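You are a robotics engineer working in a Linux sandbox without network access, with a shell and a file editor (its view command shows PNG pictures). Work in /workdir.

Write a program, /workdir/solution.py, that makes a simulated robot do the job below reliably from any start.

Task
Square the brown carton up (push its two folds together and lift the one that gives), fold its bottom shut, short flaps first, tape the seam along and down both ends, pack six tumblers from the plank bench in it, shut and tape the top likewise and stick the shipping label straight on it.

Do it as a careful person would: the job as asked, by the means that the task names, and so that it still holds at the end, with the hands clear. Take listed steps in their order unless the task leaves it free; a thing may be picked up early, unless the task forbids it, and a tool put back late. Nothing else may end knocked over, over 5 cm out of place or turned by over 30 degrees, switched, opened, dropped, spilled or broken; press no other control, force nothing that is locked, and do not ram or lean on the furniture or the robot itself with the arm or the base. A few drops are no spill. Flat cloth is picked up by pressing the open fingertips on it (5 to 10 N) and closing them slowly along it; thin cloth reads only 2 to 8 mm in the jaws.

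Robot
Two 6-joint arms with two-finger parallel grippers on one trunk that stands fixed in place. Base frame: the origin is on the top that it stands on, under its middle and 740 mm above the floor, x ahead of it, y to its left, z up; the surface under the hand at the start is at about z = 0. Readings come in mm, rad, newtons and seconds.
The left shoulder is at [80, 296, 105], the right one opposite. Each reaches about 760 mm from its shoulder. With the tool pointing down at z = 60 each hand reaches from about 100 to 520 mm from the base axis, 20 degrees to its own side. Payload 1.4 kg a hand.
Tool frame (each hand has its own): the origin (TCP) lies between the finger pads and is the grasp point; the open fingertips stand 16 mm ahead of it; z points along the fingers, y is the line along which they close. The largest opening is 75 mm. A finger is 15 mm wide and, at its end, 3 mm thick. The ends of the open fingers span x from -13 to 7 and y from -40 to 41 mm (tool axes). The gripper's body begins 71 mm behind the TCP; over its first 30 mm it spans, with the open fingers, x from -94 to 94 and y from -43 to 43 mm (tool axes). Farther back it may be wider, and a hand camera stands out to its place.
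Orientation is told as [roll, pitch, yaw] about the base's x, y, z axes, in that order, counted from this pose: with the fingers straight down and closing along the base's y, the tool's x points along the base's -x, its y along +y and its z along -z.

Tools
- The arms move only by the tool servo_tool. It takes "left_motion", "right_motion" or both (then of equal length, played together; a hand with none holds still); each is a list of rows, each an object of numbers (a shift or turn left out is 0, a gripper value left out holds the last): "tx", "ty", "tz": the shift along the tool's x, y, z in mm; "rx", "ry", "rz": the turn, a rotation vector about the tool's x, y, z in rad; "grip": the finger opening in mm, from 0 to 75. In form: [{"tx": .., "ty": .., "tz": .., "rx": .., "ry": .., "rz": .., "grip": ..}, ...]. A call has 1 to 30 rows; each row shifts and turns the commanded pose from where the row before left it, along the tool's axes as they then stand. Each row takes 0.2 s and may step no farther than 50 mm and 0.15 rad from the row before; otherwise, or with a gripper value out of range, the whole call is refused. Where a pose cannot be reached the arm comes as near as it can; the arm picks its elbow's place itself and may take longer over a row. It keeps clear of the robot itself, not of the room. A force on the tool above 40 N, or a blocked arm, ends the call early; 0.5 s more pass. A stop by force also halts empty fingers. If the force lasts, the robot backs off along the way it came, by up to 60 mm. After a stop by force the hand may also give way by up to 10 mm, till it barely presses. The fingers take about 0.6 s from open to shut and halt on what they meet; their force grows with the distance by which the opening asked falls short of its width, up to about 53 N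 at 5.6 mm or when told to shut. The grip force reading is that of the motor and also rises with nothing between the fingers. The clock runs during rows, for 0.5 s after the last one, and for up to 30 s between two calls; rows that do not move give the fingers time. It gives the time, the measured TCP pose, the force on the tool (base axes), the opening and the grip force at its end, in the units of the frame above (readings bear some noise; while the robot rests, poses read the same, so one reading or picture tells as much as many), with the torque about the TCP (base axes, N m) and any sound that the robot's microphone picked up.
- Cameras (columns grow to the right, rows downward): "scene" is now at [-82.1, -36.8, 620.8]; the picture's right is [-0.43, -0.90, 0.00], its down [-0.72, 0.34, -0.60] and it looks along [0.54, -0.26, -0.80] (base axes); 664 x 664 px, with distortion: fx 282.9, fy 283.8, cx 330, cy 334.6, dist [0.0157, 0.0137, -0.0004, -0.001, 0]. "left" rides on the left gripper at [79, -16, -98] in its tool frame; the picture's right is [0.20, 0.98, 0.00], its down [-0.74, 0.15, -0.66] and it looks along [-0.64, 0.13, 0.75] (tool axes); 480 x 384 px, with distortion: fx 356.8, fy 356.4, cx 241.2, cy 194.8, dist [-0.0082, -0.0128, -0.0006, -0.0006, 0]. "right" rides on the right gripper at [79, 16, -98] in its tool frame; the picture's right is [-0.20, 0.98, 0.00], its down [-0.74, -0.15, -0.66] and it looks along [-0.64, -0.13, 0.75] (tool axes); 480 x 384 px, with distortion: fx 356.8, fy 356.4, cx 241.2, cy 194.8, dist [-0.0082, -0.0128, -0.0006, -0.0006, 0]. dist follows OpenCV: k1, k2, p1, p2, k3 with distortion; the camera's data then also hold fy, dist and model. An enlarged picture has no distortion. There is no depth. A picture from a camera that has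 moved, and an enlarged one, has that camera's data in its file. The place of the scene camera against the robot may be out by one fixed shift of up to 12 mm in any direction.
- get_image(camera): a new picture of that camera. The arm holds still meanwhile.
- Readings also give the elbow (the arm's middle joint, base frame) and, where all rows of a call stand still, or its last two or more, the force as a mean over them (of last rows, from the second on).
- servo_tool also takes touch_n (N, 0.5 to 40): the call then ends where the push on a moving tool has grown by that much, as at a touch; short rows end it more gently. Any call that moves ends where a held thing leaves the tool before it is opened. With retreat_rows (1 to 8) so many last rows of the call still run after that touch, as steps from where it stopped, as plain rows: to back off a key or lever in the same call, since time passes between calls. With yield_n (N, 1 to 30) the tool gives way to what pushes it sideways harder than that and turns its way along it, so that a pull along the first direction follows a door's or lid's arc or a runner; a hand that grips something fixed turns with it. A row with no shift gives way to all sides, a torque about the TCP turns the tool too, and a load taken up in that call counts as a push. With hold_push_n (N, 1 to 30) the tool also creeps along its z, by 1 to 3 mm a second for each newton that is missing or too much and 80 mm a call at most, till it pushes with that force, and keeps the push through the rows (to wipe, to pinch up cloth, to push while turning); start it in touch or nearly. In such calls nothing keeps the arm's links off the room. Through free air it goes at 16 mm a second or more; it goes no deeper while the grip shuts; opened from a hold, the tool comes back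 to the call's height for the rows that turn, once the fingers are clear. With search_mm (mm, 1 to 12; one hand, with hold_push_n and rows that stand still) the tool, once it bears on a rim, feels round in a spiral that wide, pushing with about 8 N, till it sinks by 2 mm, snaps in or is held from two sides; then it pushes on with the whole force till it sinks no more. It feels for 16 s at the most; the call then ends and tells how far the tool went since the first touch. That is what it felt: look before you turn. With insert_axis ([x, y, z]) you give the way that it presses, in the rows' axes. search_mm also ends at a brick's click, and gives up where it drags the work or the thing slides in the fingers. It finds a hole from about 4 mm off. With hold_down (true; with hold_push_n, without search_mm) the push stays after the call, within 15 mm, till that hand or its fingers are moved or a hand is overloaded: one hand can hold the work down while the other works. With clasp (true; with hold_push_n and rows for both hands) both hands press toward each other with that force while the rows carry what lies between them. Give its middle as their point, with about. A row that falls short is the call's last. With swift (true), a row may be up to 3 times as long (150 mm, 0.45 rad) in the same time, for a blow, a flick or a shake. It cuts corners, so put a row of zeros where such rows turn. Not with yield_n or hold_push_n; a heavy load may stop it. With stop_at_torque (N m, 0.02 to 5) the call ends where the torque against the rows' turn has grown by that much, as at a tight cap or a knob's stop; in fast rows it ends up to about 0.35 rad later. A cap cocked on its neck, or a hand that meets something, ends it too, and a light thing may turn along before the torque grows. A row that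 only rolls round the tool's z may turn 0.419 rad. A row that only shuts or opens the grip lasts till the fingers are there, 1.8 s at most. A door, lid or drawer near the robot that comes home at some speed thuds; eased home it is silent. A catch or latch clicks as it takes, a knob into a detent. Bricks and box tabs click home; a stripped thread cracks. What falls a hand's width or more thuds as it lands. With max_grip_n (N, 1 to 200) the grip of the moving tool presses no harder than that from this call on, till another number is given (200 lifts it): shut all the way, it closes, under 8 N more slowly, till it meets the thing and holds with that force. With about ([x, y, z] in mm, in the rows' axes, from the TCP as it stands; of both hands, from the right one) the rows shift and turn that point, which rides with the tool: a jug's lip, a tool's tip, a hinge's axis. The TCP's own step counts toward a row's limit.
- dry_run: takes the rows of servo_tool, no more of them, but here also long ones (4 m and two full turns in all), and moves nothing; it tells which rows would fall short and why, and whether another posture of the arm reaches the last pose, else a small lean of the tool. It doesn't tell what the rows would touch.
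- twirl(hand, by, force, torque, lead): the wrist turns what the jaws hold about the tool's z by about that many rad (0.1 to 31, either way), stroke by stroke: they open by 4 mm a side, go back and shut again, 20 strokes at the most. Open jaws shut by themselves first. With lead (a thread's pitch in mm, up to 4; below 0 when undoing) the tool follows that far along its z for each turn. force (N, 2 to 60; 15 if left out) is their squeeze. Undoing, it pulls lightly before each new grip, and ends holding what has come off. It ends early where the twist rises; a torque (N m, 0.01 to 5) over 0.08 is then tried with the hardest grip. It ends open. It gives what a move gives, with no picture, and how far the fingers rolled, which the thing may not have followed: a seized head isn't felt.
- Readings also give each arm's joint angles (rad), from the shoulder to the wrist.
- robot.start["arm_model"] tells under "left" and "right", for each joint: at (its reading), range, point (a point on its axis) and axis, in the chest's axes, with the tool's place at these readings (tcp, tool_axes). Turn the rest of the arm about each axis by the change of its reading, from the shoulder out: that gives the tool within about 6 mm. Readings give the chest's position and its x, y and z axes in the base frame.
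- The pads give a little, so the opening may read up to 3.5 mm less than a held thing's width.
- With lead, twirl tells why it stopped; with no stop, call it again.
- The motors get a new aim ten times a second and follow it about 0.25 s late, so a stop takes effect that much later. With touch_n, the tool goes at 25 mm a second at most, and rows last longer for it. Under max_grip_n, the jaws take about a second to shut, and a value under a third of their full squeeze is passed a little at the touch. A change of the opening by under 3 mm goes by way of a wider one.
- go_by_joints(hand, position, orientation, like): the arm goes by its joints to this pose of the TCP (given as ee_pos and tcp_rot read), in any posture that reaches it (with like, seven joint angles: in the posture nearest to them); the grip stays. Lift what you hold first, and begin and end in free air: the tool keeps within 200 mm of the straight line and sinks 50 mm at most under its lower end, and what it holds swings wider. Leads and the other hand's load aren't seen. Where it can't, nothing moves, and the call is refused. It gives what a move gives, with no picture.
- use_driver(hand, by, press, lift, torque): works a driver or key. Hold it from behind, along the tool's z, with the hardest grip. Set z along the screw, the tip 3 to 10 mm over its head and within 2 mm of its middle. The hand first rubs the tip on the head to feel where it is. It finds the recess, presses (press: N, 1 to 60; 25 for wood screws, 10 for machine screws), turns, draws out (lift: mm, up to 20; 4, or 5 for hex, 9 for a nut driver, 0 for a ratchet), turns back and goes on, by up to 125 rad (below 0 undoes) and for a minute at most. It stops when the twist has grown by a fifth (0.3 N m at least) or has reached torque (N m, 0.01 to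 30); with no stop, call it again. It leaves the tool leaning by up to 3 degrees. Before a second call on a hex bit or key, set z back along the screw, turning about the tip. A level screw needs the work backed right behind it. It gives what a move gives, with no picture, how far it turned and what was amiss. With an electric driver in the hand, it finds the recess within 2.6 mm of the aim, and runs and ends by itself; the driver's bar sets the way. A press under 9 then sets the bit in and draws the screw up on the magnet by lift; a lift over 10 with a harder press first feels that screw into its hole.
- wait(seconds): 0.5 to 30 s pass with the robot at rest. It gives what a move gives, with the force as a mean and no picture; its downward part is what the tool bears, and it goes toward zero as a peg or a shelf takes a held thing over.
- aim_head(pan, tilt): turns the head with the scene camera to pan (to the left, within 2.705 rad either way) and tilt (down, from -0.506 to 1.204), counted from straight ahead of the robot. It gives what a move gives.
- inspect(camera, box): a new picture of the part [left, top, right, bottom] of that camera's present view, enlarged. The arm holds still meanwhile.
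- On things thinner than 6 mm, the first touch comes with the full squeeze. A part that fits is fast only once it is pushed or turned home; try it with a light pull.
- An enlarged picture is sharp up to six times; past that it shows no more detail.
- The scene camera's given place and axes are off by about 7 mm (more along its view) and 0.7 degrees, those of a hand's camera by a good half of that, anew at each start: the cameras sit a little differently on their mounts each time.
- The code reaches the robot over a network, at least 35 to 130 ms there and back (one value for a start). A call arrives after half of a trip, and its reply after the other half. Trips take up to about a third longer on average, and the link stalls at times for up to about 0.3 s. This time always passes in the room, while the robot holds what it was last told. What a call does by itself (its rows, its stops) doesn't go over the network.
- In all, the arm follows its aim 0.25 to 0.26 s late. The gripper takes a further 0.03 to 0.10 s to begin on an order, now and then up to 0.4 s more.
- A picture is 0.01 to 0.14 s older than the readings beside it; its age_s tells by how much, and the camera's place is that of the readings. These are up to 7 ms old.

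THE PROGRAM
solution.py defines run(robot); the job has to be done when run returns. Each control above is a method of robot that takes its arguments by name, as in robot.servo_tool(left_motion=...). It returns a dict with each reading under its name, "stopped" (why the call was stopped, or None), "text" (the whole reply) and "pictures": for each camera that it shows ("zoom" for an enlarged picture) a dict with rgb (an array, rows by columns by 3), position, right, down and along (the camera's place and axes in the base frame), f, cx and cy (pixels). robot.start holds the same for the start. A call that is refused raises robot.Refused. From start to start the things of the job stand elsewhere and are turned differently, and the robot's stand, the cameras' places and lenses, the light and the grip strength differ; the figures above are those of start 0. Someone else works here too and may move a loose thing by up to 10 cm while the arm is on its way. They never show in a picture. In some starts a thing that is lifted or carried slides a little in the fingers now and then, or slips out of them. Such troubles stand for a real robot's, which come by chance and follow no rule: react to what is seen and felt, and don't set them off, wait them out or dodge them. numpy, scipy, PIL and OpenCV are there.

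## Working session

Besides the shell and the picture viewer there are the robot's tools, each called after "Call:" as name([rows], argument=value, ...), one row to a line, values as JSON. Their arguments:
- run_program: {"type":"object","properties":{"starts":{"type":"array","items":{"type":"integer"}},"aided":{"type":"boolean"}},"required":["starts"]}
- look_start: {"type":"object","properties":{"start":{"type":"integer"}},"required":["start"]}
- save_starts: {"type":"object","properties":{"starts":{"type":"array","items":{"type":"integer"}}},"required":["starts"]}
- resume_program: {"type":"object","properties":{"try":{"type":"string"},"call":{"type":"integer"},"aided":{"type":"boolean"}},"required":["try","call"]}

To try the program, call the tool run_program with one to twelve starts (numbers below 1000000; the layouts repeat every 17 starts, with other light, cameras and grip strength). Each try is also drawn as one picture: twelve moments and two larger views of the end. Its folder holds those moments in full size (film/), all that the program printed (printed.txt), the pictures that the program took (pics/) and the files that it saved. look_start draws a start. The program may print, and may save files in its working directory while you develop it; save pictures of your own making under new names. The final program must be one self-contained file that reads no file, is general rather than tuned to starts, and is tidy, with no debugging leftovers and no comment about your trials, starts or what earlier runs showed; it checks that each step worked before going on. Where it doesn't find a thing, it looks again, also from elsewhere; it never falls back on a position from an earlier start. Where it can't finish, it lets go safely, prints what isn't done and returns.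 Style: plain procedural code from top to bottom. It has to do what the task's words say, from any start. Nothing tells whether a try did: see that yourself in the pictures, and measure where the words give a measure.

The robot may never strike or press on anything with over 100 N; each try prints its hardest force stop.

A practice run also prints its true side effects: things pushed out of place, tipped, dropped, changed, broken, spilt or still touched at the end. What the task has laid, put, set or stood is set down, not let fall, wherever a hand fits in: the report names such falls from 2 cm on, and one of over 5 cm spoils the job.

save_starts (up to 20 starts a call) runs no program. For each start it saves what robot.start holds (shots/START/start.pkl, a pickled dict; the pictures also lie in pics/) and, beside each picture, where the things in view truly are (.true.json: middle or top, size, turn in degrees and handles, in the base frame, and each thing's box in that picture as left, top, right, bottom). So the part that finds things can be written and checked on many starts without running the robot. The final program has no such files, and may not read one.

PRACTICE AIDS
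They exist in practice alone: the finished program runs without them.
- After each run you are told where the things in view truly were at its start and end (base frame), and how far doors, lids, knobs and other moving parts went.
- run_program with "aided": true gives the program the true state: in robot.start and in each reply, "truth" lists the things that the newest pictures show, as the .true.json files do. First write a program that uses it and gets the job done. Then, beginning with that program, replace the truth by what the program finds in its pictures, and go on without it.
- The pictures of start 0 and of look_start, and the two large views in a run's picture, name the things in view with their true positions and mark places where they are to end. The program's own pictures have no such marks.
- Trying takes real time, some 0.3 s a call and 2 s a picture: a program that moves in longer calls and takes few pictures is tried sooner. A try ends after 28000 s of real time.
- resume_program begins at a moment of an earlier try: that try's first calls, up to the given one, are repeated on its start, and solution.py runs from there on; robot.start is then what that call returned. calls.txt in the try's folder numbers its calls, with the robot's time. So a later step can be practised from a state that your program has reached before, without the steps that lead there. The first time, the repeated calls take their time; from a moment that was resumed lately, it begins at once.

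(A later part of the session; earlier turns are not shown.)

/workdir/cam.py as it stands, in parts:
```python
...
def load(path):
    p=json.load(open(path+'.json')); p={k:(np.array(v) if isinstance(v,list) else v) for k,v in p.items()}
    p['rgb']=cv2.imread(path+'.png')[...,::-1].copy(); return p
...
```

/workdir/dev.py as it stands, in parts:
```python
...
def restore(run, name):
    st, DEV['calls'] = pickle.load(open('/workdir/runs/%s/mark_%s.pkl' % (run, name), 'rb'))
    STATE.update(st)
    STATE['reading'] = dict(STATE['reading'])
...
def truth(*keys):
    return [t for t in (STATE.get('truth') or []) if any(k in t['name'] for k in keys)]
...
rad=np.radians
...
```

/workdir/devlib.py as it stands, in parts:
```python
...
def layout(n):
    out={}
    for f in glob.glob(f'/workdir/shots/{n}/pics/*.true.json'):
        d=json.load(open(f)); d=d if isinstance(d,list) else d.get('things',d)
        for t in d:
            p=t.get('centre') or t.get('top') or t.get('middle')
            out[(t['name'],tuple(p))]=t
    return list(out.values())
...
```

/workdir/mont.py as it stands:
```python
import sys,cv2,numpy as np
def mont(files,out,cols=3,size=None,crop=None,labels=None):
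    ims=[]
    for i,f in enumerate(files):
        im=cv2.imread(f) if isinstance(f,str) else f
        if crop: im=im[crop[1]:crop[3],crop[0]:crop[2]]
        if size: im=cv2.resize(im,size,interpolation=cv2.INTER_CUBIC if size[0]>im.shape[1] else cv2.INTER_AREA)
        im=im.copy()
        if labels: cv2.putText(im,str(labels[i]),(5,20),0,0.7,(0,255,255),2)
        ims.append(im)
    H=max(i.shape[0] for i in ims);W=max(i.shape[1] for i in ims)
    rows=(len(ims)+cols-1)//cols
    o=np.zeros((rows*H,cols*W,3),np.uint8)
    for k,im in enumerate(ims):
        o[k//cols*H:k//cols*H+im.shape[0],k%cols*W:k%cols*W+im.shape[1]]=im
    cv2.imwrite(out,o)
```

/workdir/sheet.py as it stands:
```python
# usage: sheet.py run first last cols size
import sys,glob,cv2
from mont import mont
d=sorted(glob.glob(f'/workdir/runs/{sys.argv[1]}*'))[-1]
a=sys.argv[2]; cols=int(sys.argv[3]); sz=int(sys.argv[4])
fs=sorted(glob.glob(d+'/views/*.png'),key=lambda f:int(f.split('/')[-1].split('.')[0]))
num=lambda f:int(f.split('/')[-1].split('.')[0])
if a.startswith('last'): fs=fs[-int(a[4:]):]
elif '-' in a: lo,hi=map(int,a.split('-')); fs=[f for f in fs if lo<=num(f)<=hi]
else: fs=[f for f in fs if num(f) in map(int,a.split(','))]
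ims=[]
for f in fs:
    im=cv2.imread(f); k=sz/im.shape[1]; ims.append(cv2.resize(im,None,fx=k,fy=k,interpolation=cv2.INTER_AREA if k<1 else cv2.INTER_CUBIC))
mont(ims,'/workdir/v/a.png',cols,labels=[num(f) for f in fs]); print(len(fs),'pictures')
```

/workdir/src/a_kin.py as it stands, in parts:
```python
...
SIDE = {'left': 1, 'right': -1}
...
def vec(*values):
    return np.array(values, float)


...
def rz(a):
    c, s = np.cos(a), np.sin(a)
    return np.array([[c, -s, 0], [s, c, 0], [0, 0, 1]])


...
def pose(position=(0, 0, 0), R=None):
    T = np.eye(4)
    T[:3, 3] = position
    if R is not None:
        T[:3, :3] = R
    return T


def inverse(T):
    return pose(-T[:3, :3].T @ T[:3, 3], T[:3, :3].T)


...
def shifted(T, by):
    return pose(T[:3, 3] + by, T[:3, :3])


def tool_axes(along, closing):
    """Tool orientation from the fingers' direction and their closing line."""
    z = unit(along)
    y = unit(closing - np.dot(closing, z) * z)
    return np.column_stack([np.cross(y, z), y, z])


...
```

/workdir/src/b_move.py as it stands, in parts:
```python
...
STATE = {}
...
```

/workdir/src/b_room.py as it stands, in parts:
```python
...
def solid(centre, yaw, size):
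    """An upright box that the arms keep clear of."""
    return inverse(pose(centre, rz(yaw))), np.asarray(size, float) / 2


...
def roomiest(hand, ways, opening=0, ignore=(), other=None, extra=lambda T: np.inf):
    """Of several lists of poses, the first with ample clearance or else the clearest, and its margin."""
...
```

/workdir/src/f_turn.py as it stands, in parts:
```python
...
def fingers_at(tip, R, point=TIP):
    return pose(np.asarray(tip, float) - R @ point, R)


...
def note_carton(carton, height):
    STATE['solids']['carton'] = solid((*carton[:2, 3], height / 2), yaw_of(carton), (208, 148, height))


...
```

```bash
cd /workdir; cat src/f_turn.py src/g_tumbler.py src/h_flaps.py
```

```text
# ---------------------------------------------------------------- turning the carton over

def fingers_at(tip, R, point=TIP):
    return pose(np.asarray(tip, float) - R @ point, R)


def on_wall(spot, inward, twist, lean):
    """Both fingertips on an upright wall, their line twisted from level and the hand leaning over it."""
    closing = turn_matrix(twist) @ np.cross(Z, inward)
    return fingers_at(spot, tool_axes(np.cos(lean) * inward + np.sin(lean) * np.cross(closing, inward), closing))


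def clasp_path(hand, spots, turns, inward, opening):
    """Poses that keep both fingertips on a wall while it turns, with the hand leaning where the arm has most room."""
    outline = hand_points(hand, opening)
    knots = [0, len(spots) // 2, len(spots) - 1]
    options = []
    for first in np.linspace(0.25, 0.75, 11):
        best = [max((min(room(hand, on_wall(spots[k] - back * inward, inward, turns[k] - first * turns[-1], lean), outline)
                         for back in (-15, 12)), lean) for lean in np.radians([15, 22, 30, 37])) for k in knots]
        options.append((min(best)[0], first, [lean for _, lean in best]))
    margin, first, leans = max(options)
    print('clasp', hand, round(margin), first, np.degrees(leans))  # DEV
    return [on_wall(spot, inward, turn - first * turns[-1], np.interp(k, knots, leans))
            for k, (spot, turn) in enumerate(zip(spots, turns))]


def roll_over(start, end, axis, half, outline, angle, opening=30):
    """Clasps two opposite walls and turns the carton by a quarter about the line between the hands."""
    shares = np.r_[0, np.linspace(0, 0.82, 8), 0.82, 1]
    lifts = np.r_[0, np.full(8, 18), 0, -3]
    centres = [vec(*(start + share * (end - start)), lift - (outline @ turn_matrix(axis * angle * share).T)[:, 2].min())
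               for share, lift in zip(shares, lifts)]
    turns = [axis * angle * min(share, 0.82) for share in shares]
    inward = {h: -SIDE[h] * axis for h in SIDE}
    paths = {h: clasp_path(h, [c - half * inward[h] for c in centres], turns, inward[h], opening) for h in SIDE}
    above = {h: on_wall(centres[0] - (half + 20) * inward[h] + 110 * Z, inward[h], 0 * Z, 0.65) for h in SIDE}
    travel({h: opening for h in SIDE}, **above)
    move(**{h: shifted(paths[h][0], -12 * inward[h]) for h in SIDE})
    pushes = np.r_[np.full(len(shares) - 1, 6), 3]
    held = {h: [pushing(h, T, push * inward[h] + 0.5 * Z) for T, push in zip(paths[h], pushes)] for h in SIDE}
    move(step=6, **{h: held[h][0] for h in SIDE})
    snap()  # DEV
    move(step=12, turn=0.07, **{h: held[h][1:6] for h in SIDE})
    snap(); show('left'); show('right')  # DEV
    move(step=12, turn=0.07, **{h: held[h][6:] for h in SIDE})
    snap()  # DEV
    move(step=8, **{h: shifted(paths[h][-1], -12 * inward[h]) for h in SIDE})
    move(**{h: on_wall(centres[-1] - (half + 25) * inward[h] + 90 * Z, inward[h], 0 * Z, 0.65) for h in SIDE})


def yaw_of(T):
    return np.arctan2(T[1, 0], T[0, 0])


def note_carton(carton, height):
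    STATE['solids']['carton'] = solid((*carton[:2, 3], height / 2), yaw_of(carton), (208, 148, height))


def carry_poses(hand, start, goal, half, height):
    """Poses for clasping the wall on the hand's side, half from the middle, from one place to another."""
    def at(frame, out, up, lean):
        return frame @ on_wall(vec(0, SIDE[hand] * (half + out), height + up), -SIDE[hand] * Y, 0 * Z, lean)

    return roomiest(hand, ([at(start, 25, 70, lean), at(start, 14, 0, lean), at(start, 0, 0, lean),
                            at(goal, 0, 0, lean), at(goal, 16, 0, lean), at(goal, 25, 70, lean)]
                           for lean in (0.65, 0.5, 0.8, 0.35)), 45, ['carton'])


def carry(start, goal, half, height):
    """Clasps the carton between both hands and sets it down elsewhere."""
    poses = {h: carry_poses(h, start, goal, half, height)[1] for h in SIDE}
    travel({h: 45 for h in SIDE}, **{h: poses[h][0] for h in SIDE})
    move(step=20, **{h: poses[h][1] for h in SIDE})
    move(step=8, **{h: [pushing(h, shifted(poses[h][k], up * Z), -5 * SIDE[h] * frame[:3, 1])
                        for k, frame, up in ((2, start, 0), (2, start, 8), (3, goal, 8), (3, goal, 0))] + [poses[h][4]]
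                    for h in SIDE})
    move(step=20, **{h: poses[h][5] for h in SIDE})


def turn_by_flap(start, goal, rim):
    """Holds an upright long flap and slides the carton from one pose on the bench to another."""
    options = []
    for hand, side, place, tilt, roll, end in itertools.product(
            SIDE, (1, -1), (-70, 0, 70), (-0.7, -0.5, 0.5, 0.7), (0, np.pi), (goal, goal @ pose(R=rz(np.pi)))):
        grasp = pose((place, 72 * side, rim - 20), ry(tilt) @ rz(roll) @ TOOL_DOWN)
        clear = pose((place, 72 * side, rim + 20), ry(np.sign(tilt) * 1.0) @ rz(roll) @ TOOL_DOWN)
        outline = hand_points(hand, 30)
        body = apply(grasp, outline[outline[:, 2] < -65])
        poses = [start @ clear, *(between(start, end, share) @ grasp for share in np.linspace(0, 1, 5)), end @ clear]
        if (body[np.abs(body[:, 0]) < 115, 2] > rim + 8).all() and min(reach_margin(hand, T) for T in poses) > 0:
            options.append((min(room(hand, T, outline) for T in poses), hand, poses))
    margin, hand, poses = max(options, key=lambda option: option[0])
    print('turn by flap', margin, hand, poses[1][:3, 2:].T, poses[-2][:3, 2:].T)  # DEV
    travel({hand: 36}, **{hand: poses[0]})
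    move(step=15, **{hand: poses[1]})
    set_grip(hand, 0, max_grip_n=200)
    move(turn=0.08, **{hand: [shifted(T, 3 * Z) for T in poses[1:-1]] + [poses[-2]]})
    set_grip(hand, 36)
    move(**{hand: poses[-1]})
    swing(**{hand: PARKED})


# ---------------------------------------------------------------- tumblers

GLASS_RADIUS, GLASS_HEIGHT, GLASS_GRIP = 24.5, 58.0, 49.0


def leaning(azimuth, tilt):
    """Fingers that point down and, by tilt, toward the azimuth; their closing line stays level."""
    return rz(azimuth) @ ry(-tilt) @ TOOL_DOWN


def note_tumbler(name, spot):
    STATE['solids'][name] = solid((*spot[:2], GLASS_HEIGHT / 2), 0, (46, 46, GLASS_HEIGHT))


def tumbler_grasp(hand, spot, tilt, ignore):
    """The roomiest pose with that tilt for holding a tumbler at a spot on the bench, and its margin."""
    outline = hand_points(hand, 68)
    outward = np.arctan2(spot[1] - 300 * SIDE[hand], spot[0] - 60)
    best = (-np.inf, None)
    for turn in np.radians([0, 20, -20, 40, -40, 60, -60, 80, -80, 100, -100]):
        grasp = pose((*spot[:2], GLASS_GRIP), leaning(outward + turn, tilt))
        margin = min(20, *(clearance(hand, T, outline, ignore) for T in (grasp, raised(hand, grasp, 65))))
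        if margin > best[0] + 1:
            best = (margin, grasp)
    return best


def take_tumbler(hand, name, grasp):
    """Grips a tumbler and lifts it. Tells whether the hand holds it."""
    travel({hand: 68}, **{hand: raised(hand, grasp, 65)})
    move(step=15, **{hand: grasp})
    set_grip(hand, 0, max_grip_n=15)
    STATE['solids'].pop(name, None)
    held = where(hand)
    ring = [(*(held[:2, 3] + GLASS_RADIUS * vec(np.cos(a), np.sin(a))), z) for a in np.arange(6) * np.pi / 3 for z in (0, 58)]
    STATE['held'][hand] = apply(inverse(held), ring)
    STATE['grip_height'] = held[2, 3]
    move(step=20, **{hand: raised(hand, grasp, 65)})
    return gap(hand) > 35


def put_tumbler(hand, name, place):
    place = shifted(place, (STATE['grip_height'] - place[2, 3]) * Z)
    travel(**{hand: raised(hand, place, 65)})
    move(step=15, **{hand: [shifted(place, 8 * Z), shifted(place, -2 * Z)]})
    set_grip(hand, 68)
    STATE['held'][hand] = np.zeros((0, 3))
    move(step=20, **{hand: raised(hand, place, 65)})
    note_tumbler(name, place[:3, 3])


def well_path(hand, carton, x, y, heights):
    """Poses above one another in the open carton, tilted only as far as the wrist needs at each height."""
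    path = []
    for z in heights:
        poses = (carton @ pose((x, y, z), leaning(-SIDE[hand] * np.pi / 2, tilt)) for tilt in np.arange(0, 0.9, 0.04))
        path.append(next(T for T in poses if reach_margin(hand, T) > 0.05))
    return path


def pack_tumbler(hand, carton, end):
    """Sets the held tumbler down in the hand's own row, and pushes it into the corner at that end (0: the middle)."""
    y, floor = 39 * SIDE[hand], 9 if end else 5
    seat = floor + STATE['grip_height']
    path = well_path(hand, carton, 38 * end, y, (245, 215, 185, 155, 120, seat + 10, seat - 2))
    travel(**{hand: path[0]})
    move(step=15, **{hand: path[1:]})
    show(hand); snap(BOX)  # DEV
    set_grip(hand, 58)
    STATE['held'][hand] = np.zeros((0, 3))
    move(step=15, **{hand: path[4]})
    if end:
        shove = well_path(hand, carton, 0, y, (120, 56)) + well_path(hand, carton, 46 * end, y, (56,))
        set_grip(hand, 0, max_grip_n=200)
        move(step=15, **{hand: shove[:2]})
        move(step=6, **{hand: shove[2]})
        show(hand)  # DEV
        path = well_path(hand, carton, 25 * end, y, (245, 215, 185, 155, 120, 70))
    move(step=20, **{hand: path[::-1][-6 if end else -4:]})


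# ---------------------------------------------------------------- flaps

def tip_in(frame, hand):
    return apply(inverse(frame), apply(where(hand), TIP))


def at_top_end(hand, carton, inward, z):
    """The fingertips at the hand's own end of the upright carton, measured from that short flap's hinge."""
    if hand == 'left':
        return carton @ fingers_at((102 - inward, 33, 91 + z), leaning(-np.pi / 2, 0.35))
    return carton @ fingers_at((inward - 102, 12, 91 + z), leaning(1.05, 0.9) @ rz(-1.0))


def crease_top_short_flaps(carton):
    """Each hand in turn folds its flap down onto the tumblers, while the other backs the carton's far end."""
    travel({h: 0 for h in SIDE}, **{h: raised(h, at_top_end(h, carton, -22, 46), 50) for h in SIDE})
    move(step=15, **{h: at_top_end(h, carton, -22, 46) for h in SIDE})
    for hand, stop in OTHER.items():
        inward = -SIDE[hand] * carton[:3, 0]
        move(step=15, **{stop: at_top_end(stop, carton, -20, -12)})
        steer(stop, at_top_end(stop, carton, -3, -12), -1.5 * inward)
        lead = 0 * Z
        for depth, z in ((12, 48), (24, 48), (42, 40)):
            lead = steer(hand, at_top_end(hand, carton, depth, z), 4 * inward, lead)
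            carton = carton @ pose((tip_in(carton, stop)[0] - 106 * SIDE[stop], 0, 0))
            print('carton', carton[:2, 3]); snap(BOX)  # DEV
        steer(hand, at_top_end(hand, carton, 48, 15), inward - 3 * Z)
        bear_down(hand, at_top_end(hand, carton, 42, -14), 6)
        move(step=15, **{stop: [at_top_end(stop, carton, -20, -12), at_top_end(stop, carton, -22, 46)]})
        STATE['robot'].wait(seconds=2)
        snap(BOX)  # DEV
        move(step=15, **{hand: [at_top_end(hand, carton, 40, 46), at_top_end(hand, carton, -22, 46)]})
    snap(BOX)  # DEV
    return carton


def hold_top_short_flaps(carton):
    """Leaves one open finger of the left hand on each short flap."""
    def holder(x, z):
        return at_top_end('left', carton, 102 - x, z)

    move(grips={'left': 75}, left=holder(20, 55), right=at_top_end('right', carton, 38, 46))
    steer('right', at_top_end('right', carton, 38, -8), -3 * Z, within=3, rounds=3)
    lead = steer('left', holder(15, 8), -2 * Z, within=3)
    snap(BOX)  # DEV
    lead = steer('left', holder(0, -3), -2 * Z, lead, within=2, rounds=4)
    move(step=15, right=[at_top_end('right', carton, 34, 15), at_top_end('right', carton, -22, 46)])
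    lead = steer('left', holder(0, -4), -4 * Z, lead, within=2.5)
    move(left=shifted(pushing('left', holder(0, -4), -4 * Z - 2.5 * carton[:3, 1]), lead))
    snap(BOX)  # DEV


def long_flap_poses(hand, carton, hinge, other):
    """Poses for the closed fingers on a long flap: beside it, along its fold, and off it again."""
    spots = ((-25, 90), (-25, 60), (-10, 60), (18, 56), (38, 46), (43, 20), (42, 2), (35, 40), (10, 75))
    side = SIDE[hand]
    turns = (rz(yaw * side) @ leaning(-side * np.pi / 2, lean) @ rz(-side * roll)
             for lean in (1.05, 0.85, 1.2) for yaw in (0.4, 0, 0.7) for roll in (1.5, 1.0, 0))
    margin, poses = roomiest(hand, ([carton @ fingers_at((0, side * (72 - inward), hinge + z), R) for inward, z in spots[:5]]
                                    for R in turns), ignore=['carton'], other=other)
    print('long flap', hand, margin)  # DEV
    return [fingers_at(apply(carton, (0, side * (72 - inward), hinge + z)), poses[0][:3, :3]) for inward, z in spots]


def fold_top_long_flaps(carton):
    """The right long flap takes the short ones over from the left hand, which then folds the other."""
    poses = {}
    for hand in ('right', 'left'):
        inward = -SIDE[hand] * carton[:3, 1]
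        way = poses[hand] = long_flap_poses(hand, carton, 95, arm_at(OTHER[hand]))
        travel({hand: 0}, **{hand: way[0]})
        move(step=15, **{hand: way[1:3]})
        lead = steer(hand, way[3], 4.5 * inward - 2 * Z)
        snap(BOX)  # DEV
        steer(hand, way[4], 3 * inward - 3 * Z, lead)
        snap(BOX)  # DEV
        if hand == 'right':
            move(step=15, left=[shifted(where('left'), 25 * Z), raised('left', shifted(where('left'), 12 * inward), 125)])
            snap(BOX)  # DEV
        steer(hand, way[5], inward - 4 * Z)
        bear_down(hand, way[6], 10)
        snap(BOX)  # DEV
    STATE['robot'].wait(seconds=4)
    move(step=15, **{h: poses[h][7:] for h in SIDE})
    snap(BOX)  # DEV
```

```bash
cd /workdir; cat src/i_tape.py; cat dev.py; cat e.py; cat devlib.py; cat b o; cat dry.py
```

```text
# ---------------------------------------------------------------- taping

ROLLER, ROLL, ROLL_RADIUS = vec(231, -34, 0), vec(125, 26.5, 0), 54.0
PALM_PUSH = 15.0
GUN_GRIP = pose((25, 0, -2), np.diag([1.0, -1, -1]) @ ry(0.17))
GUN_OUTLINE = np.array([centre + (radius * np.cos(a), radius * np.sin(a), z) for z in (-26, 26)
                        for centre, radius, count in ((ROLL, ROLL_RADIUS, 10), (ROLLER, 12, 4), (vec(219, -9, 0), 3, 1))
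                        for a in np.arange(count) * 2 * np.pi / count] + [(u, 0, z) for u in (-64, 0) for z in (-16, 16)])


def gun_pose(carton, along, z, slope):
    """The gun with its roller that far along the seam toward the robot, its handle raised by slope (degrees)."""
    c, s = np.cos(np.radians(slope)), np.sin(np.radians(slope))
    return carton @ fingers_at((-along, 0, z), np.array([[c, s, 0], [0, 0, -1], [-s, c, 0]]), ROLLER)


def palm_pose(carton, x, y, z, lean, yaw=0.0):
    """The left hand's fingers laid across the seam, with their straight edges down."""
    return carton @ on_wall(vec(x, y, z + 4), rz(yaw) @ -Y, 0 * Z, lean)


def take_gun(gun):
    grasp = gun @ GUN_GRIP
    travel({'right': 62}, right=raised('right', grasp, 80))
    move(step=15, right=shifted(grasp, 30 * Z))
    steer('right', grasp, within=2.5)
    set_grip('right', 0, max_grip_n=200)
    if not 17 < gap('right') < 27:
        raise Trouble('the tape gun is not in the fingers')
    held = inverse(gun) @ where('right')
    grip = STATE['gun grip'] = pose((held[0, 3], 0, held[2, 3]), np.diag([1.0, -1, -1]) @ ry(np.arcsin(held[0, 2])))
    STATE['held']['right'] = apply(inverse(grip), GUN_OUTLINE)
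    STATE['load']['right'] = (3.6, apply(inverse(grip), (105, 10, 0)))
    STATE['solids'].pop('gun', None)
    move(step=15, right=[shifted(grasp, 30 * Z), raised('right', grasp, 100)])


def put_gun_back(gun):
    place = gun @ STATE['gun grip']
    travel(right=raised('right', place, 100))
    move(step=15, right=shifted(place, 20 * Z))
    lead = steer('right', shifted(place, 8 * Z), within=3)
    move(step=5, right=shifted(place, lead - 4 * Z))
    STATE['load']['right'], STATE['held']['right'] = (0, None), np.zeros((0, 3))
    move(step=5, right=shifted(place, lead))
    set_grip('right', 62)
    move(step=20, right=[shifted(place, 30 * Z), raised('right', place, 80)])


def palm_spots(carton, top):
    """Where the left hand presses: across both long flaps at first, then beside the seam. With their margin."""
    def choose(spots, opening):
        return roomiest('left', ([palm_pose(carton, x, y, top, lean, yaw)] for x, y, lean, yaw in spots), opening, ['carton'],
                        extra=lambda T: pushing_room('left', T, -PALM_PUSH * Z, opening))

    across = choose([(-30, -31, 0.1 if top > 130 else 0.2, yaw) for yaw in (0, -0.15, 0.15)], 50)
    beside = choose([(10, 55, lean, yaw) for yaw in (-0.5, -0.7, -0.3) for lean in (0.5, 0.65)], 10)
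    return min(across[0], beside[0]), across[1][0], beside[1][0]


def tape_seam(carton, top):
    """The left hand holds the flaps shut; the gun rolls up the far end, along the seam and down the near end.
    Tells whether it laid one unbroken strip and cut it off."""
    grip, forward = STATE['gun grip'], carton[:3, 0]
    roller = apply(inverse(grip), ROLLER)
    _, across, beside = palm_spots(carton, top)

    def roll(*stations):
        move(step=8, turn=0.06, right=[
            pushing('right', gun_pose(carton, along, top + z, slope) @ grip, -onward * forward - down * Z, roller)
            for along, z, slope, onward, down in stations])
        print(stations[-1], apply(inverse(carton) @ where('right'), roller).round() - top * Z, gap('right'), STATE['reading'].get('heard'))  # DEV
        return str(STATE['reading'].get('heard'))

    def press(T, down, ahead=0, z=0):
        return pushing('left', shifted(T, z * Z), ahead * forward - down * Z, (7, 0, -15 if T is across else 16))

    travel({'left': 50}, left=shifted(across, 75 * Z))
    move(step=10, left=[press(across, 2, z=30), press(across, 5), press(across, PALM_PUSH), press(across, PALM_PUSH, 2)])
    note_carton(carton, top)
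    travel(right=gun_pose(carton, -128, top + 40, 88) @ grip)
    heard = roll((-128, -53, 88, 0, 0), (-116, -53, 88, 0, 0), (-116, -53, 88, 6, 0))
    heard += roll((-116, -4, 88, 6, -1), (-116, 8, 88, 3, -2), (-108, 18, 88, 1, -1))
    move(left=press(across, PALM_PUSH))
    heard += roll((-96, 18, 88, 0, 0))
    heard += roll((-95, 12, 88, 0, 3), (-92, 12, 88, 0.5, 6))
    heard += roll((-45, 12, 88, 1, 6))
    snap(BOX)  # DEV
    heard += roll((-45, 12, 88, 0, 6))
    move(step=12, left=[press(across, 2), press(across, 0, z=20)])
    move(step=12, grips={'left': 10}, left=[press(beside, 0, z=25), press(beside, 4), press(beside, PALM_PUSH)])
    heard += roll((0, 12, 65, 1, 6), (40, 12, 50, 1, 6), (95, 12, 35, 1, 6))
    heard += roll((102, 12, 30, 1, 4.5), (112, 12, 30, 1, 1), (126, 8, 30, 0, 0), (126, -11, 30, 0, 0))
    move(left=press(beside, PALM_PUSH, -2))
    heard += roll((116, -11, 30, -3, 0), (116, -12, 30, -6.5, 0.5))
    heard += roll((116, -53, 30, -6.5, 1))
    snap(BOX)  # DEV
    cut = any('snap' in roll((116, -53, slope, -4, 0)) for slope in (42, 52, 62))
    roll((135, -53, 50, 0, 0), (145, 30, 55, 0, 0))
    move(step=15, left=[press(beside, 2), press(beside, 0, z=60)])
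    return cut and 'rip' in heard and 'snap' not in heard
# ---- development harness (never part of the final program)
import pickle, time, json, os, traceback
np.set_printoptions(precision=2, suppress=True, linewidth=220)
DEV = {'calls': 0, 't0': time.time()}
class Counted:
    def __init__(s, robot): s._r = robot; s.start = robot.start; s.Refused = robot.Refused
    def __getattr__(s, name):
        f = getattr(s._r, name)
        def g(**kw):
            DEV['calls'] += 1
            r = f(**kw)
            if name == 'servo_tool':
                with open('log.pkl', 'ab') as o: pickle.dump((DEV['calls'], dict(STATE['command']), {k: v for k, v in r.items() if k != 'pictures'}), o)
            return r
        return g
def DEV_VIEW(name, view):
    os.makedirs('views', exist_ok=True)
    pickle.dump({k: v for k, v in view.items() if k != 'rgb'} | {'name': name, 'truth': STATE.get('truth'), 'hands': {h: where(h) for h in SIDE}, 'q': {h: ik(h, read_pose(h))[0] for h in SIDE}, 'gaps': {h: gap(h) for h in SIDE}}, open('views/%03d.pkl' % DEV['calls'], 'wb'))
    view['call'] = DEV['calls']
    cv2.imwrite('views/%03d.png' % DEV['calls'], view['rgb'][..., ::-1], [cv2.IMWRITE_PNG_COMPRESSION, 1])
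def mark(name):
    pickle.dump(({k: v for k, v in STATE.items() if k != 'robot'}, DEV['calls']), open('mark_%s.pkl' % name, 'wb'))
    print('MARK', name, 'call', DEV['calls'], 'clock', STATE['reading']['clock'], 'real', round(time.time() - DEV['t0']))
def restore(run, name):
    st, DEV['calls'] = pickle.load(open('/workdir/runs/%s/mark_%s.pkl' % (run, name), 'rb'))
    STATE.update(st)
    STATE['reading'] = dict(STATE['reading'])
def show(h, tag=''):
    T = where(h); C = aim(h)
    print(tag, h, 'p', T[:3, 3].round(1), 'p-cmd', (T[:3, 3] - C[:3, 3]).round(1), 'rot', np.degrees(turn_vector(T[:3, :3] @ C[:3, :3].T)).round(1), 'F', force(h), 'gap', gap(h), STATE['reading'][h + '_grip_force'])
def truth(*keys):
    return [t for t in (STATE.get('truth') or []) if any(k in t['name'] for k in keys)]
def angles():
    short = lambda n: ''.join({'back': 'K', 'bottom': 'b', 'top': 't', 'flap': '', 'wall': ''}.get(w, w[0].upper()) for w in n.split()[2:]) or 'C'
    print('  ', ' '.join(sorted('%s=%s' % (short(t['name']), t.get('now') if 'now' in t else (t.get('centre') or t.get('top'), t.get('yaw'), t.get('tilt'))) for t in truth('brown carton'))).replace('.0,', ',').replace(', ', ','))
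def down(yaw=0, tilt=0, az=None):
    az = yaw if az is None else az
    return rz(az) @ ry(-tilt) @ rz(yaw - az) @ TOOL_DOWN
def goto(grips=None, **ps):
    qs = {}
    for h, T in ps.items():
        q = true_joints(h, T); assert reach_margin(h, T) > 0, (h, T, q); qs[h] = q
    return swing(grips, **qs)
def run(robot):
    begin(Counted(robot))
    try:
        experiment()
    except Exception:
        print(traceback.format_exc()[-1200:])
    mark('end')
def dirn(az,t): return vec(np.sin(t)*np.cos(az),np.sin(t)*np.sin(az),-np.cos(t))
def tipped(tip,R): return pose(np.asarray(tip,float)-R@[3,0,16],R)
def hand_pts(h,g=0):
    P=[]
    for s in (1,-1):
        for x,z,th in ((7,16,2),(-4,16,2),(7,-15,7),(-35,-15,7),(7,-40,18),(-62,-42,18),(-92,-58,27),(-92,-70,27),(7,-58,27),(7,-70,27),(-45,-58,27)):
            P+=[(x,s*g/2,z),(x,s*(g/2+th),z)]
        P+=[(x,s*43,z) for x in (-92,-45,5) for z in (-70,-95)]
    P+=[(-44+30*np.cos(a),30*np.sin(a),z) for a in np.arange(0,6.28,0.785) for z in (-120,-150,-190)]
    cy=-16*SIDE[h]
    P+=[(90+a,cy+b,-116+c) for a,b,c in ((18,0,0),(-18,0,0),(0,15,0),(0,-15,0),(0,0,18),(0,0,-18))]+[(x,cy/2,-123) for x in (10,35,60)]
    return np.array(P,float)
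def clear(h,T,g=0):
    P=apply(T,hand_pts(h,g)); q,m=ik(h,T); J=arm_chain(h,q)[1]
    body=P[hand_pts(h,g)[:,2]<-30]
    def seg(a,b):
        t=np.clip((P-a)@(b-a)/((b-a)@(b-a)),0,1); return np.linalg.norm(P-a-t[:,None]*(b-a),axis=1).min()
    return dict(reach=round(m,2),bench=round(body[:,2].min()),base=round(seg(vec(60,300*SIDE[h],0),vec(60,300*SIDE[h],110))-50),upper=round(seg(J[0],J[1])-35),mast=round(seg(vec(0,0,0),vec(0,0,600))-45))
def wedge(az,t,up=1):
    """closing line in the vertical plane of the tilt"""
    a=dirn(az,t); return tool_axes(a,up*Z)
rad=np.radians
def snap(pts=((40,200,0),(300,-220,0),(40,-220,0),(300,200,150))):
    v=look_at(pts); angles(); return v
def tip(h,y=0): return apply(where(h),[3,y,16])
def feel(h,by,n=9,y=0):
    s=move(**{h:shifted(aim(h),by)},step=5,options={'touch_n':n}); print('feel',h,tip(h,y).round(1),bool(s)); return tip(h,y)
def at(p,R,local): return pose(np.asarray(p,float)-R@np.asarray(local,float),R)
def gun_at(p,az,e):
    d=vec(np.cos(az),np.sin(az),0); u=-(np.cos(e)*d+np.sin(e)*Z); w=-np.sin(e)*d+np.cos(e)*Z
    return at(p,np.column_stack([u,w,np.cross(u,w)]),ROLLER)
def wrench(h):
    qc=ik(h,STATE['command'][h])[0]; q=ik(h,read_pose(h))[0]
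    return ((q-qc)*STIFFNESS).round(2)
def gunpose(): return where('right')@inverse(STATE['grip'])
def gshow(tag=''):
    G=gunpose(); print(tag,'roller',apply(G,ROLLER).round(1),'elev',np.degrees(np.arcsin(-G[2,0])).round(1),'lean',np.degrees(np.arcsin(G[2,2])).round(1),'F',force('right'),'gap',gap('right'),[l for l in STATE['reading']['text'].split('\n') if 'sound' in l or 'heard' in l])
def gun_cmd(p,az,e,F=(0,0,0)):
    return pushing('right',gun_at(p,az,rad(e))@STATE['grip'],F,apply(inverse(STATE['grip']),ROLLER))
def eye(h,p,target,roll=0):
    """tool pose whose camera sits at p and looks at target; best roll"""
    M=inverse(read_pose(h))@camera_from(STATE['start_pics'][h])['T'] if 0 else CAM_IN_TOOL[h]
    best=None
    for r in np.arange(-3.1,3.1,0.1):
        T=pose(p,tool_axes(np.asarray(target,float)-p,Z+1e-3)@rz(r))@inverse(M); m=reach_margin(h,T); c=clear(h,T,0)
        sc=min(m,0.4)+0.002*T[2,3] if c['bench']>25 and c['base']>30 and c['upper']>30 and c['mast']>0 and T[2,3]>40 and m>0.05 else -9
        if best is None or sc>best[0]: best=(sc,T)
    assert best[0]>-9
    return best[1]
CAM_IN_TOOL={h:pose((79,-16*s,-98),Rotation.from_matrix(np.array([[0.2*s,0.98,0],[-0.74,0.15*s,-0.66],[-0.64,0.13*s,0.75]]).T).as_matrix()) for h,s in SIDE.items()}
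def gun_on(p,d,N,e):
    d=unit(d); N=unit(N); e=rad(e); u=-(np.cos(e)*d+np.sin(e)*N); w=-np.sin(e)*d+np.cos(e)*N
    return at(p,np.column_stack([u,w,np.cross(u,w)]),ROLLER)
def gun_push(G,F=(0,0,0)): return pushing('right',G@STATE['grip'],F,apply(inverse(STATE['grip']),ROLLER))
def said():
    t=[l for l in STATE['reading']['text'].split('\n') if not l.startswith(('left_','right_','clock','chest','head'))]
    print('SAID',[l[:160] for l in t][:4])
def find_R(h,tips,azs,tilts,g=0,extra=None):
    best=None
    for az in azs:
        for t in tilts:
            for r in np.arange(-3.1,3.1,0.2):
                R=down(az,t)@rz(r); sc=9
                for p in tips:
                    T=tipped(p,R); m=reach_margin(h,T)
                    if m<0.03: sc=-9; break
                    c=clear(h,T,g); sc=min(sc,m,(c['bench']-10)/100,(c['base']-25)/100,(c['upper']-25)/100,(c['mast']+10)/100)
                    if extra: sc=min(sc,extra(T))
                if best is None or sc>best[0]: best=(sc,R,az,t,r)
    print('find_R',np.round([best[0],*best[2:]],2)); return best[1]
def rect(a,b,fw=X): return np.array([s*a*fw+t*b*Z for s in (1,-1) for t in (1,-1)])
BOX=((100,150,0),(300,-150,0),(100,-150,230),(300,150,230),(100,150,230))
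def flap_pose(hinge,inw,th,r,lean,F=0,lift=0):
    th=rad(th); along=np.cos(th)*Z+np.sin(th)*inw; n=np.cos(th)*inw-np.sin(th)*Z
    return on_wall(hinge+r*along-(2+lift)*n,inw,0*Z,np.pi/2-rad(lean)),F*n

def palm(p,inw,lean=0.12): return on_wall(p,inw,0*Z,lean)
DRY=os.getcwd()=='/tmp/dry'
def true_carton(expect):
    if DRY: return expect
    e=yaw_of(expect); best=None
    for t in truth('brown carton'):
        if t['name']=='brown carton' or t['name'].endswith('back wall'):
            if t['name']=='brown carton': yaw=e+wrap(2*(rad(t['yaw'])-e))/2; best=(t.get('centre') or t['middle'],yaw)
    p,yaw=best; n=rz(yaw)@Y
    c=min((vec(*p[:2],0)+s*72*n for s in (1,-1)),key=lambda c:np.linalg.norm(c-expect[:3,3]))
    print('true carton',c,np.degrees(yaw)); return pose(c,rz(yaw))
def eye2(h,target,az,dists=(170,210,250),els=(15,25,35,45),spread=(0,20,-20,40,-40)):
    """roomy pose whose camera looks at target from azimuth az (deg)"""
    target=np.asarray(target,float); ways=[]
    for d,el,da in sorted(itertools.product(dists,els,spread),key=lambda o:o[0]/60+o[1]/15+abs(o[2])/20):
        a,e=rad(az+da),rad(el); p=target+d*vec(np.cos(a)*np.cos(e),np.sin(a)*np.cos(e),np.sin(e))
        for r in np.arange(-3.1,3.1,0.3):
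            T=pose(p,tool_axes(target-p,Z)@rz(r))@inverse(CAM_IN_TOOL[h])
            if T[2,3]>35 and reach_margin(h,T)>0.08: ways.append([T])
    m,w=roomiest(h,ways,gap(h),other=arm_at(OTHER[h])); print('eye',h,round(m),apply(w[0]@CAM_IN_TOOL[h],(0,0,0)).round()); return w[0]
def peek(h,target,az,**k):
    travel(**{h:eye2(h,target,az,**k)}); v=look(h)
    if v is not None:
        c=np.clip(project(v,target),[110,88],[370,296]); look(h,[*(c-[110,88]),*(c+[110,88])])
def label_truth():
    for t in truth('label'): print('    ',{k:v for k,v in t.items() if k not in ('box','size')})
FB=[(330,60,0),(560,-150,75),(560,60,75),(330,-150,0)]
def experiment():
    restore('055_start2','end')
    F=pose((417,-60,0),rz(rad(-3)))
    at=lambda h,x,out,z: F@on_wall(vec(x,SIDE[h]*(60+out),z),-SIDE[h]*Y,0*Z,0.55)
    travel({h:60 for h in SIDE},**{h:at(h,8,25,115) for h in SIDE}); move(step=20,**{h:at(h,8,12,35) for h in SIDE})
    def hold(x,squeeze,ahead):
        move(step=8,**{h:pushing(h,at(h,8+x,0,35),-squeeze*SIDE[h]*F[:3,1]+ahead*F[:3,0]) for h in SIDE})
        print(x,squeeze,ahead,*[tip_in(F,h).round(1) for h in SIDE])
    hold(0,4,0); hold(0,20,0); look_at(FB); hold(0,20,4); hold(0,20,7); hold(20,20,7); hold(40,20,7); look_at(FB); label_truth(); hold(60,20,7); hold(80,20,7); hold(80,20,0); hold(80,3,0)
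    move(step=10,**{h:[at(h,88,14,35),at(h,88,25,115)] for h in SIDE}); park('left','right'); look_at(FB); label_truth()
import glob,pickle,sys
exec(''.join(open(f).read() for f in sorted(glob.glob('/workdir/src/*.py'))))
np.set_printoptions(precision=2,suppress=True,linewidth=220)
from mont import mont
def rundir(r): return sorted(glob.glob(f'/workdir/runs/{r}*'))[-1]
def loadview(run,n):
    d=rundir(run); v=pickle.load(open(f'{d}/views/{n:03d}.pkl','rb'))
    v['rgb']=cv2.imread(f'{d}/views/{n:03d}.png')[...,::-1].copy(); return v
def viewlist(run): return sorted(int(f.split('/')[-1][:-4]) for f in glob.glob(rundir(run)+'/views/*.pkl'))
def down(yaw=0, tilt=0, az=None):
    az = yaw if az is None else az
    return rz(az) @ ry(-tilt) @ rz(yaw - az) @ TOOL_DOWN
def logs(run):
    out=[]
    with open(rundir(run)+'/log.pkl','rb') as f:
        while True:
            try: out.append(pickle.load(f))
            except EOFError: return out
rad=np.radians
def blank(): STATE.update(sag=np.zeros(6), load={h:(0,None) for h in SIDE}, offset={h:np.zeros(6) for h in SIDE}, shift={h:np.zeros(3) for h in SIDE},held={h:np.zeros((0,3)) for h in SIDE},solids={})
def dense(hand,g):
    P=hand_points(hand,g); ex=[]
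    for s in (1,-1):
        prof=[(16,2,-4),(0,4.5,-19),(-15,7,-35),(-28,12,-48),(-42,18,-62),(-50,22,-77),(-58,27,-92),(-70,27,-92)]
        ex+=[(x,s*min(g/2+th,56),z) for z,th,x0 in prof for x in np.linspace(x0,7,6)]
        ex+=[(x,s*43,z) for z in (-75,-95) for x in np.linspace(-92,5,6)]
    return np.vstack([P,ex])
def forces(run,mark='end',lo=0,hi=9999,point=TIP):
    st,_=pickle.load(open(rundir(run)+'/mark_%s.pkl'%mark,'rb')); STATE.update(st)
    for n,cmd,r in logs(run):
        if not lo<=n<=hi: continue
        out=[]
        for h in SIDE:
            qc=ik(h,cmd[h])[0]; q=ik(h,read_pose(h,r))[0]; tau=(qc-q)*STIFFNESS
            J=jacobian(h,q,point)[:3]*1e-3; w=1/np.array([1,1,1,.15,.15,.15])
            F=np.linalg.lstsq(J.T*w[:,None],tau*w,rcond=None)[0]
            out.append('%s tip %s F %s'%(h[0],apply(to_true(h,read_pose(h,r)),point).round(),F.round(1)))
        print(n,' | '.join(out))
import json
def layout(n):
    out={}
    for f in glob.glob(f'/workdir/shots/{n}/pics/*.true.json'):
        d=json.load(open(f)); d=d if isinstance(d,list) else d.get('things',d)
        for t in d:
            p=t.get('centre') or t.get('top') or t.get('middle')
            out[(t['name'],tuple(p))]=t
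    return list(out.values())
def named(L,name): return [t for t in L if t['name']==name]
#!/bin/bash
cd /workdir; python3 build.py e.py && python3 dry.py | sed -E 's/ +short \[[^]]*\]//g' | grep -v '^$'
#!/bin/bash
d=$(ls -d /workdir/runs/* | tail -1); echo $d; sed -E 's/ +short / ~/g; s/ (K|L|R|Kb|Fb|Lb|Rb)=(8[7-9]|90)[.0-9]*//g; s/C=\(\[[^)]*\) //; s/,None//g' $d/printed.txt | grep -v '^$' | cut -c1-${1:-330}
# kinematic dry run of solution.py (dev experiments that restore a mark)
import os,sys,pickle,numpy as np
os.makedirs('/tmp/dry',exist_ok=True); os.chdir('/tmp/dry')
g={}; exec(compile(open('/workdir/solution.py').read(),'solution.py','exec'),g)
S=g['STATE']; R=g['Rotation']
class Fake:
    class Refused(Exception): pass
    start=pickle.load(open('/workdir/shots/2/start.pkl','rb'))
    def servo_tool(s,left_motion=None,right_motion=None,**kw):
        r=dict(S['reading']); out=[]
        for h,m in (('left',left_motion),('right',right_motion)):
            if not m: continue
            T=S['command'][h]; r[h+'_ee_pos']=list(T[:3,3]); r[h+'_tcp_rot']=list(R.from_matrix(T[:3,:3]@g['TOOL_DOWN']).as_euler('xyz'))
            rooms=[]
            for row in m[::-1]:
                if np.linalg.norm([row['tx'],row['ty'],row['tz']])>50 or np.linalg.norm([row['rx'],row['ry'],row['rz']])>0.15: print('   ROW TOO LONG',h,row)
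                rooms.append(g['room'](h,g['to_true'](h,T),g['hand_points'](h,row.get('grip',r[h+'_finger_gap']))))
                T=T@g['inverse'](g['pose']([row['tx'],row['ty'],row['tz']],g['turn_matrix']([row['rx'],row['ry'],row['rz']])))
            if 'grip' in m[-1]:
                r[h+'_finger_gap']=m[-1]['grip']
                import inspect
                names=[f.function for f in inspect.stack()]
                if m[-1]['grip']==0 and 'set_grip' in names: r[h+'_finger_gap']={'take_gun':22,'take_tumbler':47}.get(names[names.index('set_grip')+1],0)
            if min(rooms)<8: out.append('%s room %d (row %d/%d)'%(h,min(rooms),len(m)-np.argmin(rooms),len(m)))
            n=len(m)
        r['clock']+=0.2*n+0.7; r['stopped']=None; r['text']=''
        if out: print('   call',g['DEV']['calls'],*out)
        return r
    def __getattr__(s,n): return lambda **kw: S['reading']
def look(*a,**k): g['DEV']['calls']+=1; return None
for n in ('look','look_at','snap'): g[n]=look
for n in ('show','gshow','said','angles'): g[n]=lambda *a,**k:None
g['run'](Fake())
```

```bash
cd /workdir; ls runs | tail -5; python3 sheet.py 056 last2 2 700; cat runs/056_start2/printed.txt | tail -12; python3 - <<'E'
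from devlib import *
st,_=pickle.load(open('runs/056_start2/mark_end.pkl','rb'))
for k,v in st['solids'].items(): print(k, inverse(v[0])[:3,3], v[1])
for n in (0,2):
    for t in layout(n):
        if 'label' in t['name'] or 'leaf' in t['name']: print(n,t)
E
```

```text
052_start2
053_start2
054_start2
055_start2
056_start2
2 pictures
0 20 7 [ 4.4 58.2 29.8] [ 13.9 -60.5  42. ]
20 20 7 [28.4 60.5 30. ] [ 39.4 -56.6  43.1]
40 20 7 [49.5 61.8 29.6] [ 60.  -54.8  43.1]
     {'name': 'shipping label', 'centre': [429.0, -58.0, 75.0], 'yaw': -93.0, 'tilt': 0, 'foot_top_z': [74.0, 76.0]}
     {'name': 'label feeder', 'centre': [462.0, -60.0, 38.0], 'yaw': -93.0, 'tilt': 0, 'foot_top_z': [0.0, 75.0]}
60 20 7 [71.1 62.2 29.7] [ 80.9 -53.3  43.5]
80 20 7 [90.  62.  29.5] [ 99.9 -52.3  43.3]
80 20 0 [89.4 59.5 30.3] [ 98.3 -51.7  43.4]
80 3 0 [89.9 67.4 27.7] [100.  -57.1  41.1]
   tight way right 20 [-52, 59]
     {'name': 'shipping label', 'centre': [468.0, -59.0, 75.0], 'yaw': -92.0, 'tilt': 0, 'foot_top_z': [74.0, 76.0]}
MARK end call 579 clock 1083.8 real 51
leaflet [ 591. -367.  133.] [100. 150. 133.]
carton [177.  -35.   48.5] [104.   74.   48.5]
0 {'name': 'shipping label', 'centre': [414.0, -134.0, 75.0], 'size': [76.0, 100.0, 0.0], 'yaw': -40.0, 'tilt': 0, 'foot_top_z': [74.0, 76.0]}
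0 {'name': 'label feeder', 'centre': [436.0, -109.0, 38.0], 'size': [120.0, 118.0, 75.0], 'yaw': -40.0, 'tilt': 0, 'foot_top_z': [0.0, 75.0]}
2 {'name': 'shipping label', 'centre': [384.0, -43.0, 75.0], 'size': [76.0, 100.0, 0.0], 'yaw': -92.0, 'tilt': 0, 'foot_top_z': [74.0, 76.0]}
2 {'name': 'carton leaflet', 'centre': [591.0, -367.0, 133.0], 'size': [420.0, 193.0, 265.0], 'yaw': -81.0, 'tilt': 0, 'foot_top_z': [0.0, 265.0]}
2 {'name': 'label feeder', 'centre': [417.0, -45.0, 38.0], 'size': [120.0, 118.0, 75.0], 'yaw': -92.0, 'tilt': 0, 'foot_top_z': [0.0, 75.0]}
```

View /workdir/v/a.png

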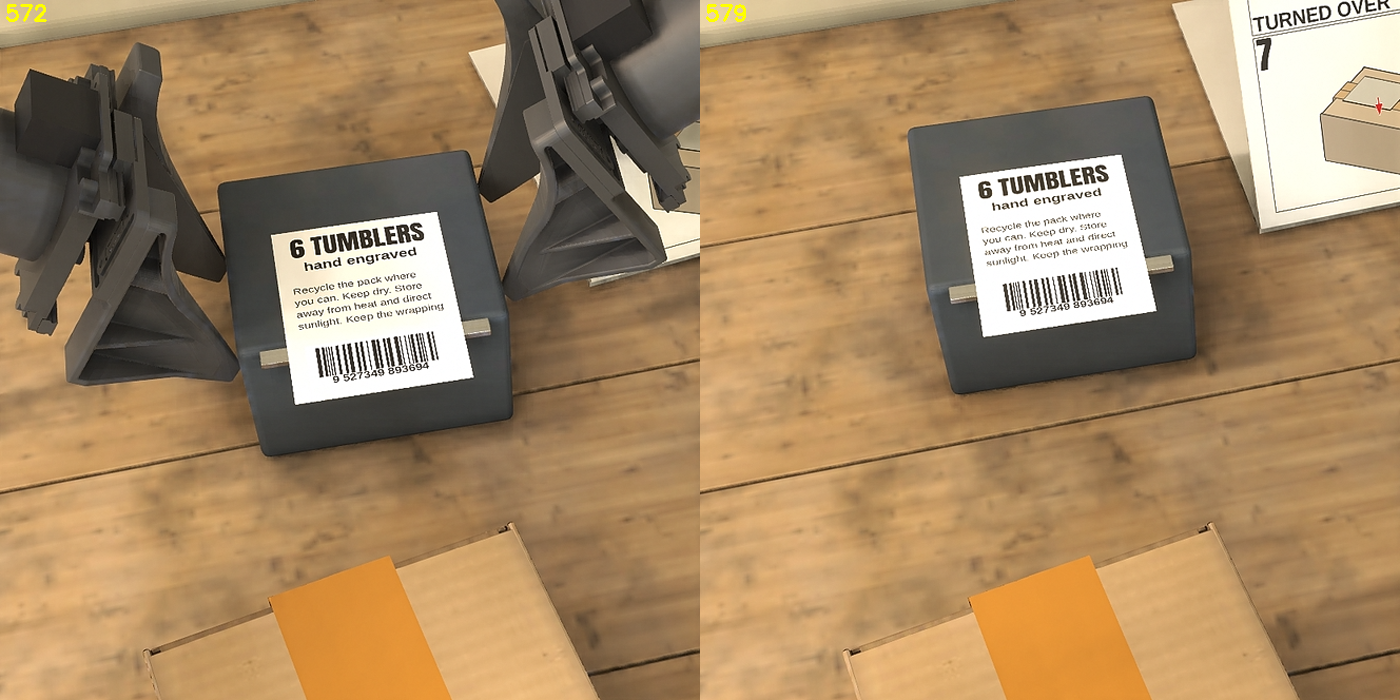

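```bash
cd /workdir; cat > e.py <<'E'
def label_truth():
    for t in truth('label'): print('    ',{k:v for k,v in t.items() if k not in ('box',)})
FB=[(330,60,0),(560,-150,75),(560,60,75),(330,-150,150)]
def pinch(az,lean,up,back=0):
    a=vec(np.cos(az)*np.cos(lean),np.sin(az)*np.cos(lean),-np.sin(lean))
    return fingers_at(vec(-35,-20*np.sin(az),0)-back*rz(az)@X,tool_axes(a,up*Z))
def experiment():
    restore('056_start2','end')
    S=STATE['solids']; S.pop('leaflet'); S['leaflet']=solid((591,-367,100),rad(-81),(420,130,200))
    S['feeder']=solid((501,-60,37),rad(-2),(118,120,75)); note_carton(pose((173.3,-34,0),rz(rad(9))),97)
    L=pose((468,-59,75),rz(rad(-2)))
    res=[]
    for h in SIDE:
      for az in (0,-25,25,-50,50,-75,75):
        for lean in (0.1,0.2,0.35,0.5):
          for up in (1,-1):
            G=L@pinch(rad(az),lean,up); pre=L@pinch(rad(az),lean,up,35); out=shifted(G,vec(-30,0,70))
            m=min(roomiest(h,[[pre,out]],30,['feeder'])[0],roomiest(h,[[G]],30,['feeder'])[0])
            if m>0: res.append((h,az,lean,up,round(m)))
    print(res)
E
./b
```

```text
[('left', -25, 0.2, -1, 1), ('left', -25, 0.35, -1, 15), ('left', -25, 0.5, -1, 25), ('left', -50, 0.2, -1, 2), ('left', -50, 0.35, -1, 21), ('left', -50, 0.5, -1, 25), ('left', -75, 0.1, 1, 25), ('left', -75, 0.1, -1, 25), ('left', -75, 0.2, 1, 25), ('left', -75, 0.2, -1, 25), ('left', -75, 0.35, 1, 25), ('left', -75, 0.35, -1, 25), ('left', -75, 0.5, 1, 18), ('left', -75, 0.5, -1, 25), ('right', -25, 0.5, -1, 11), ('right', 25, 0.2, 1, 2), ('right', 25, 0.35, 1, 21), ('right', 25, 0.5, 1, 25), ('right', 50, 0.1, 1, 9), ('right', 50, 0.2, 1, 19), ('right', 50, 0.2, -1, 1), ('right', 50, 0.35, 1, 25), ('right', 50, 0.35, -1, 1), ('right', 50, 0.5, 1, 21), ('right', 50, 0.5, -1, 3), ('right',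 75, 0.1, -1, 10), ('right', 75, 0.2, -1, 10)]
MARK end call 579 clock 1083.8 real 1
```

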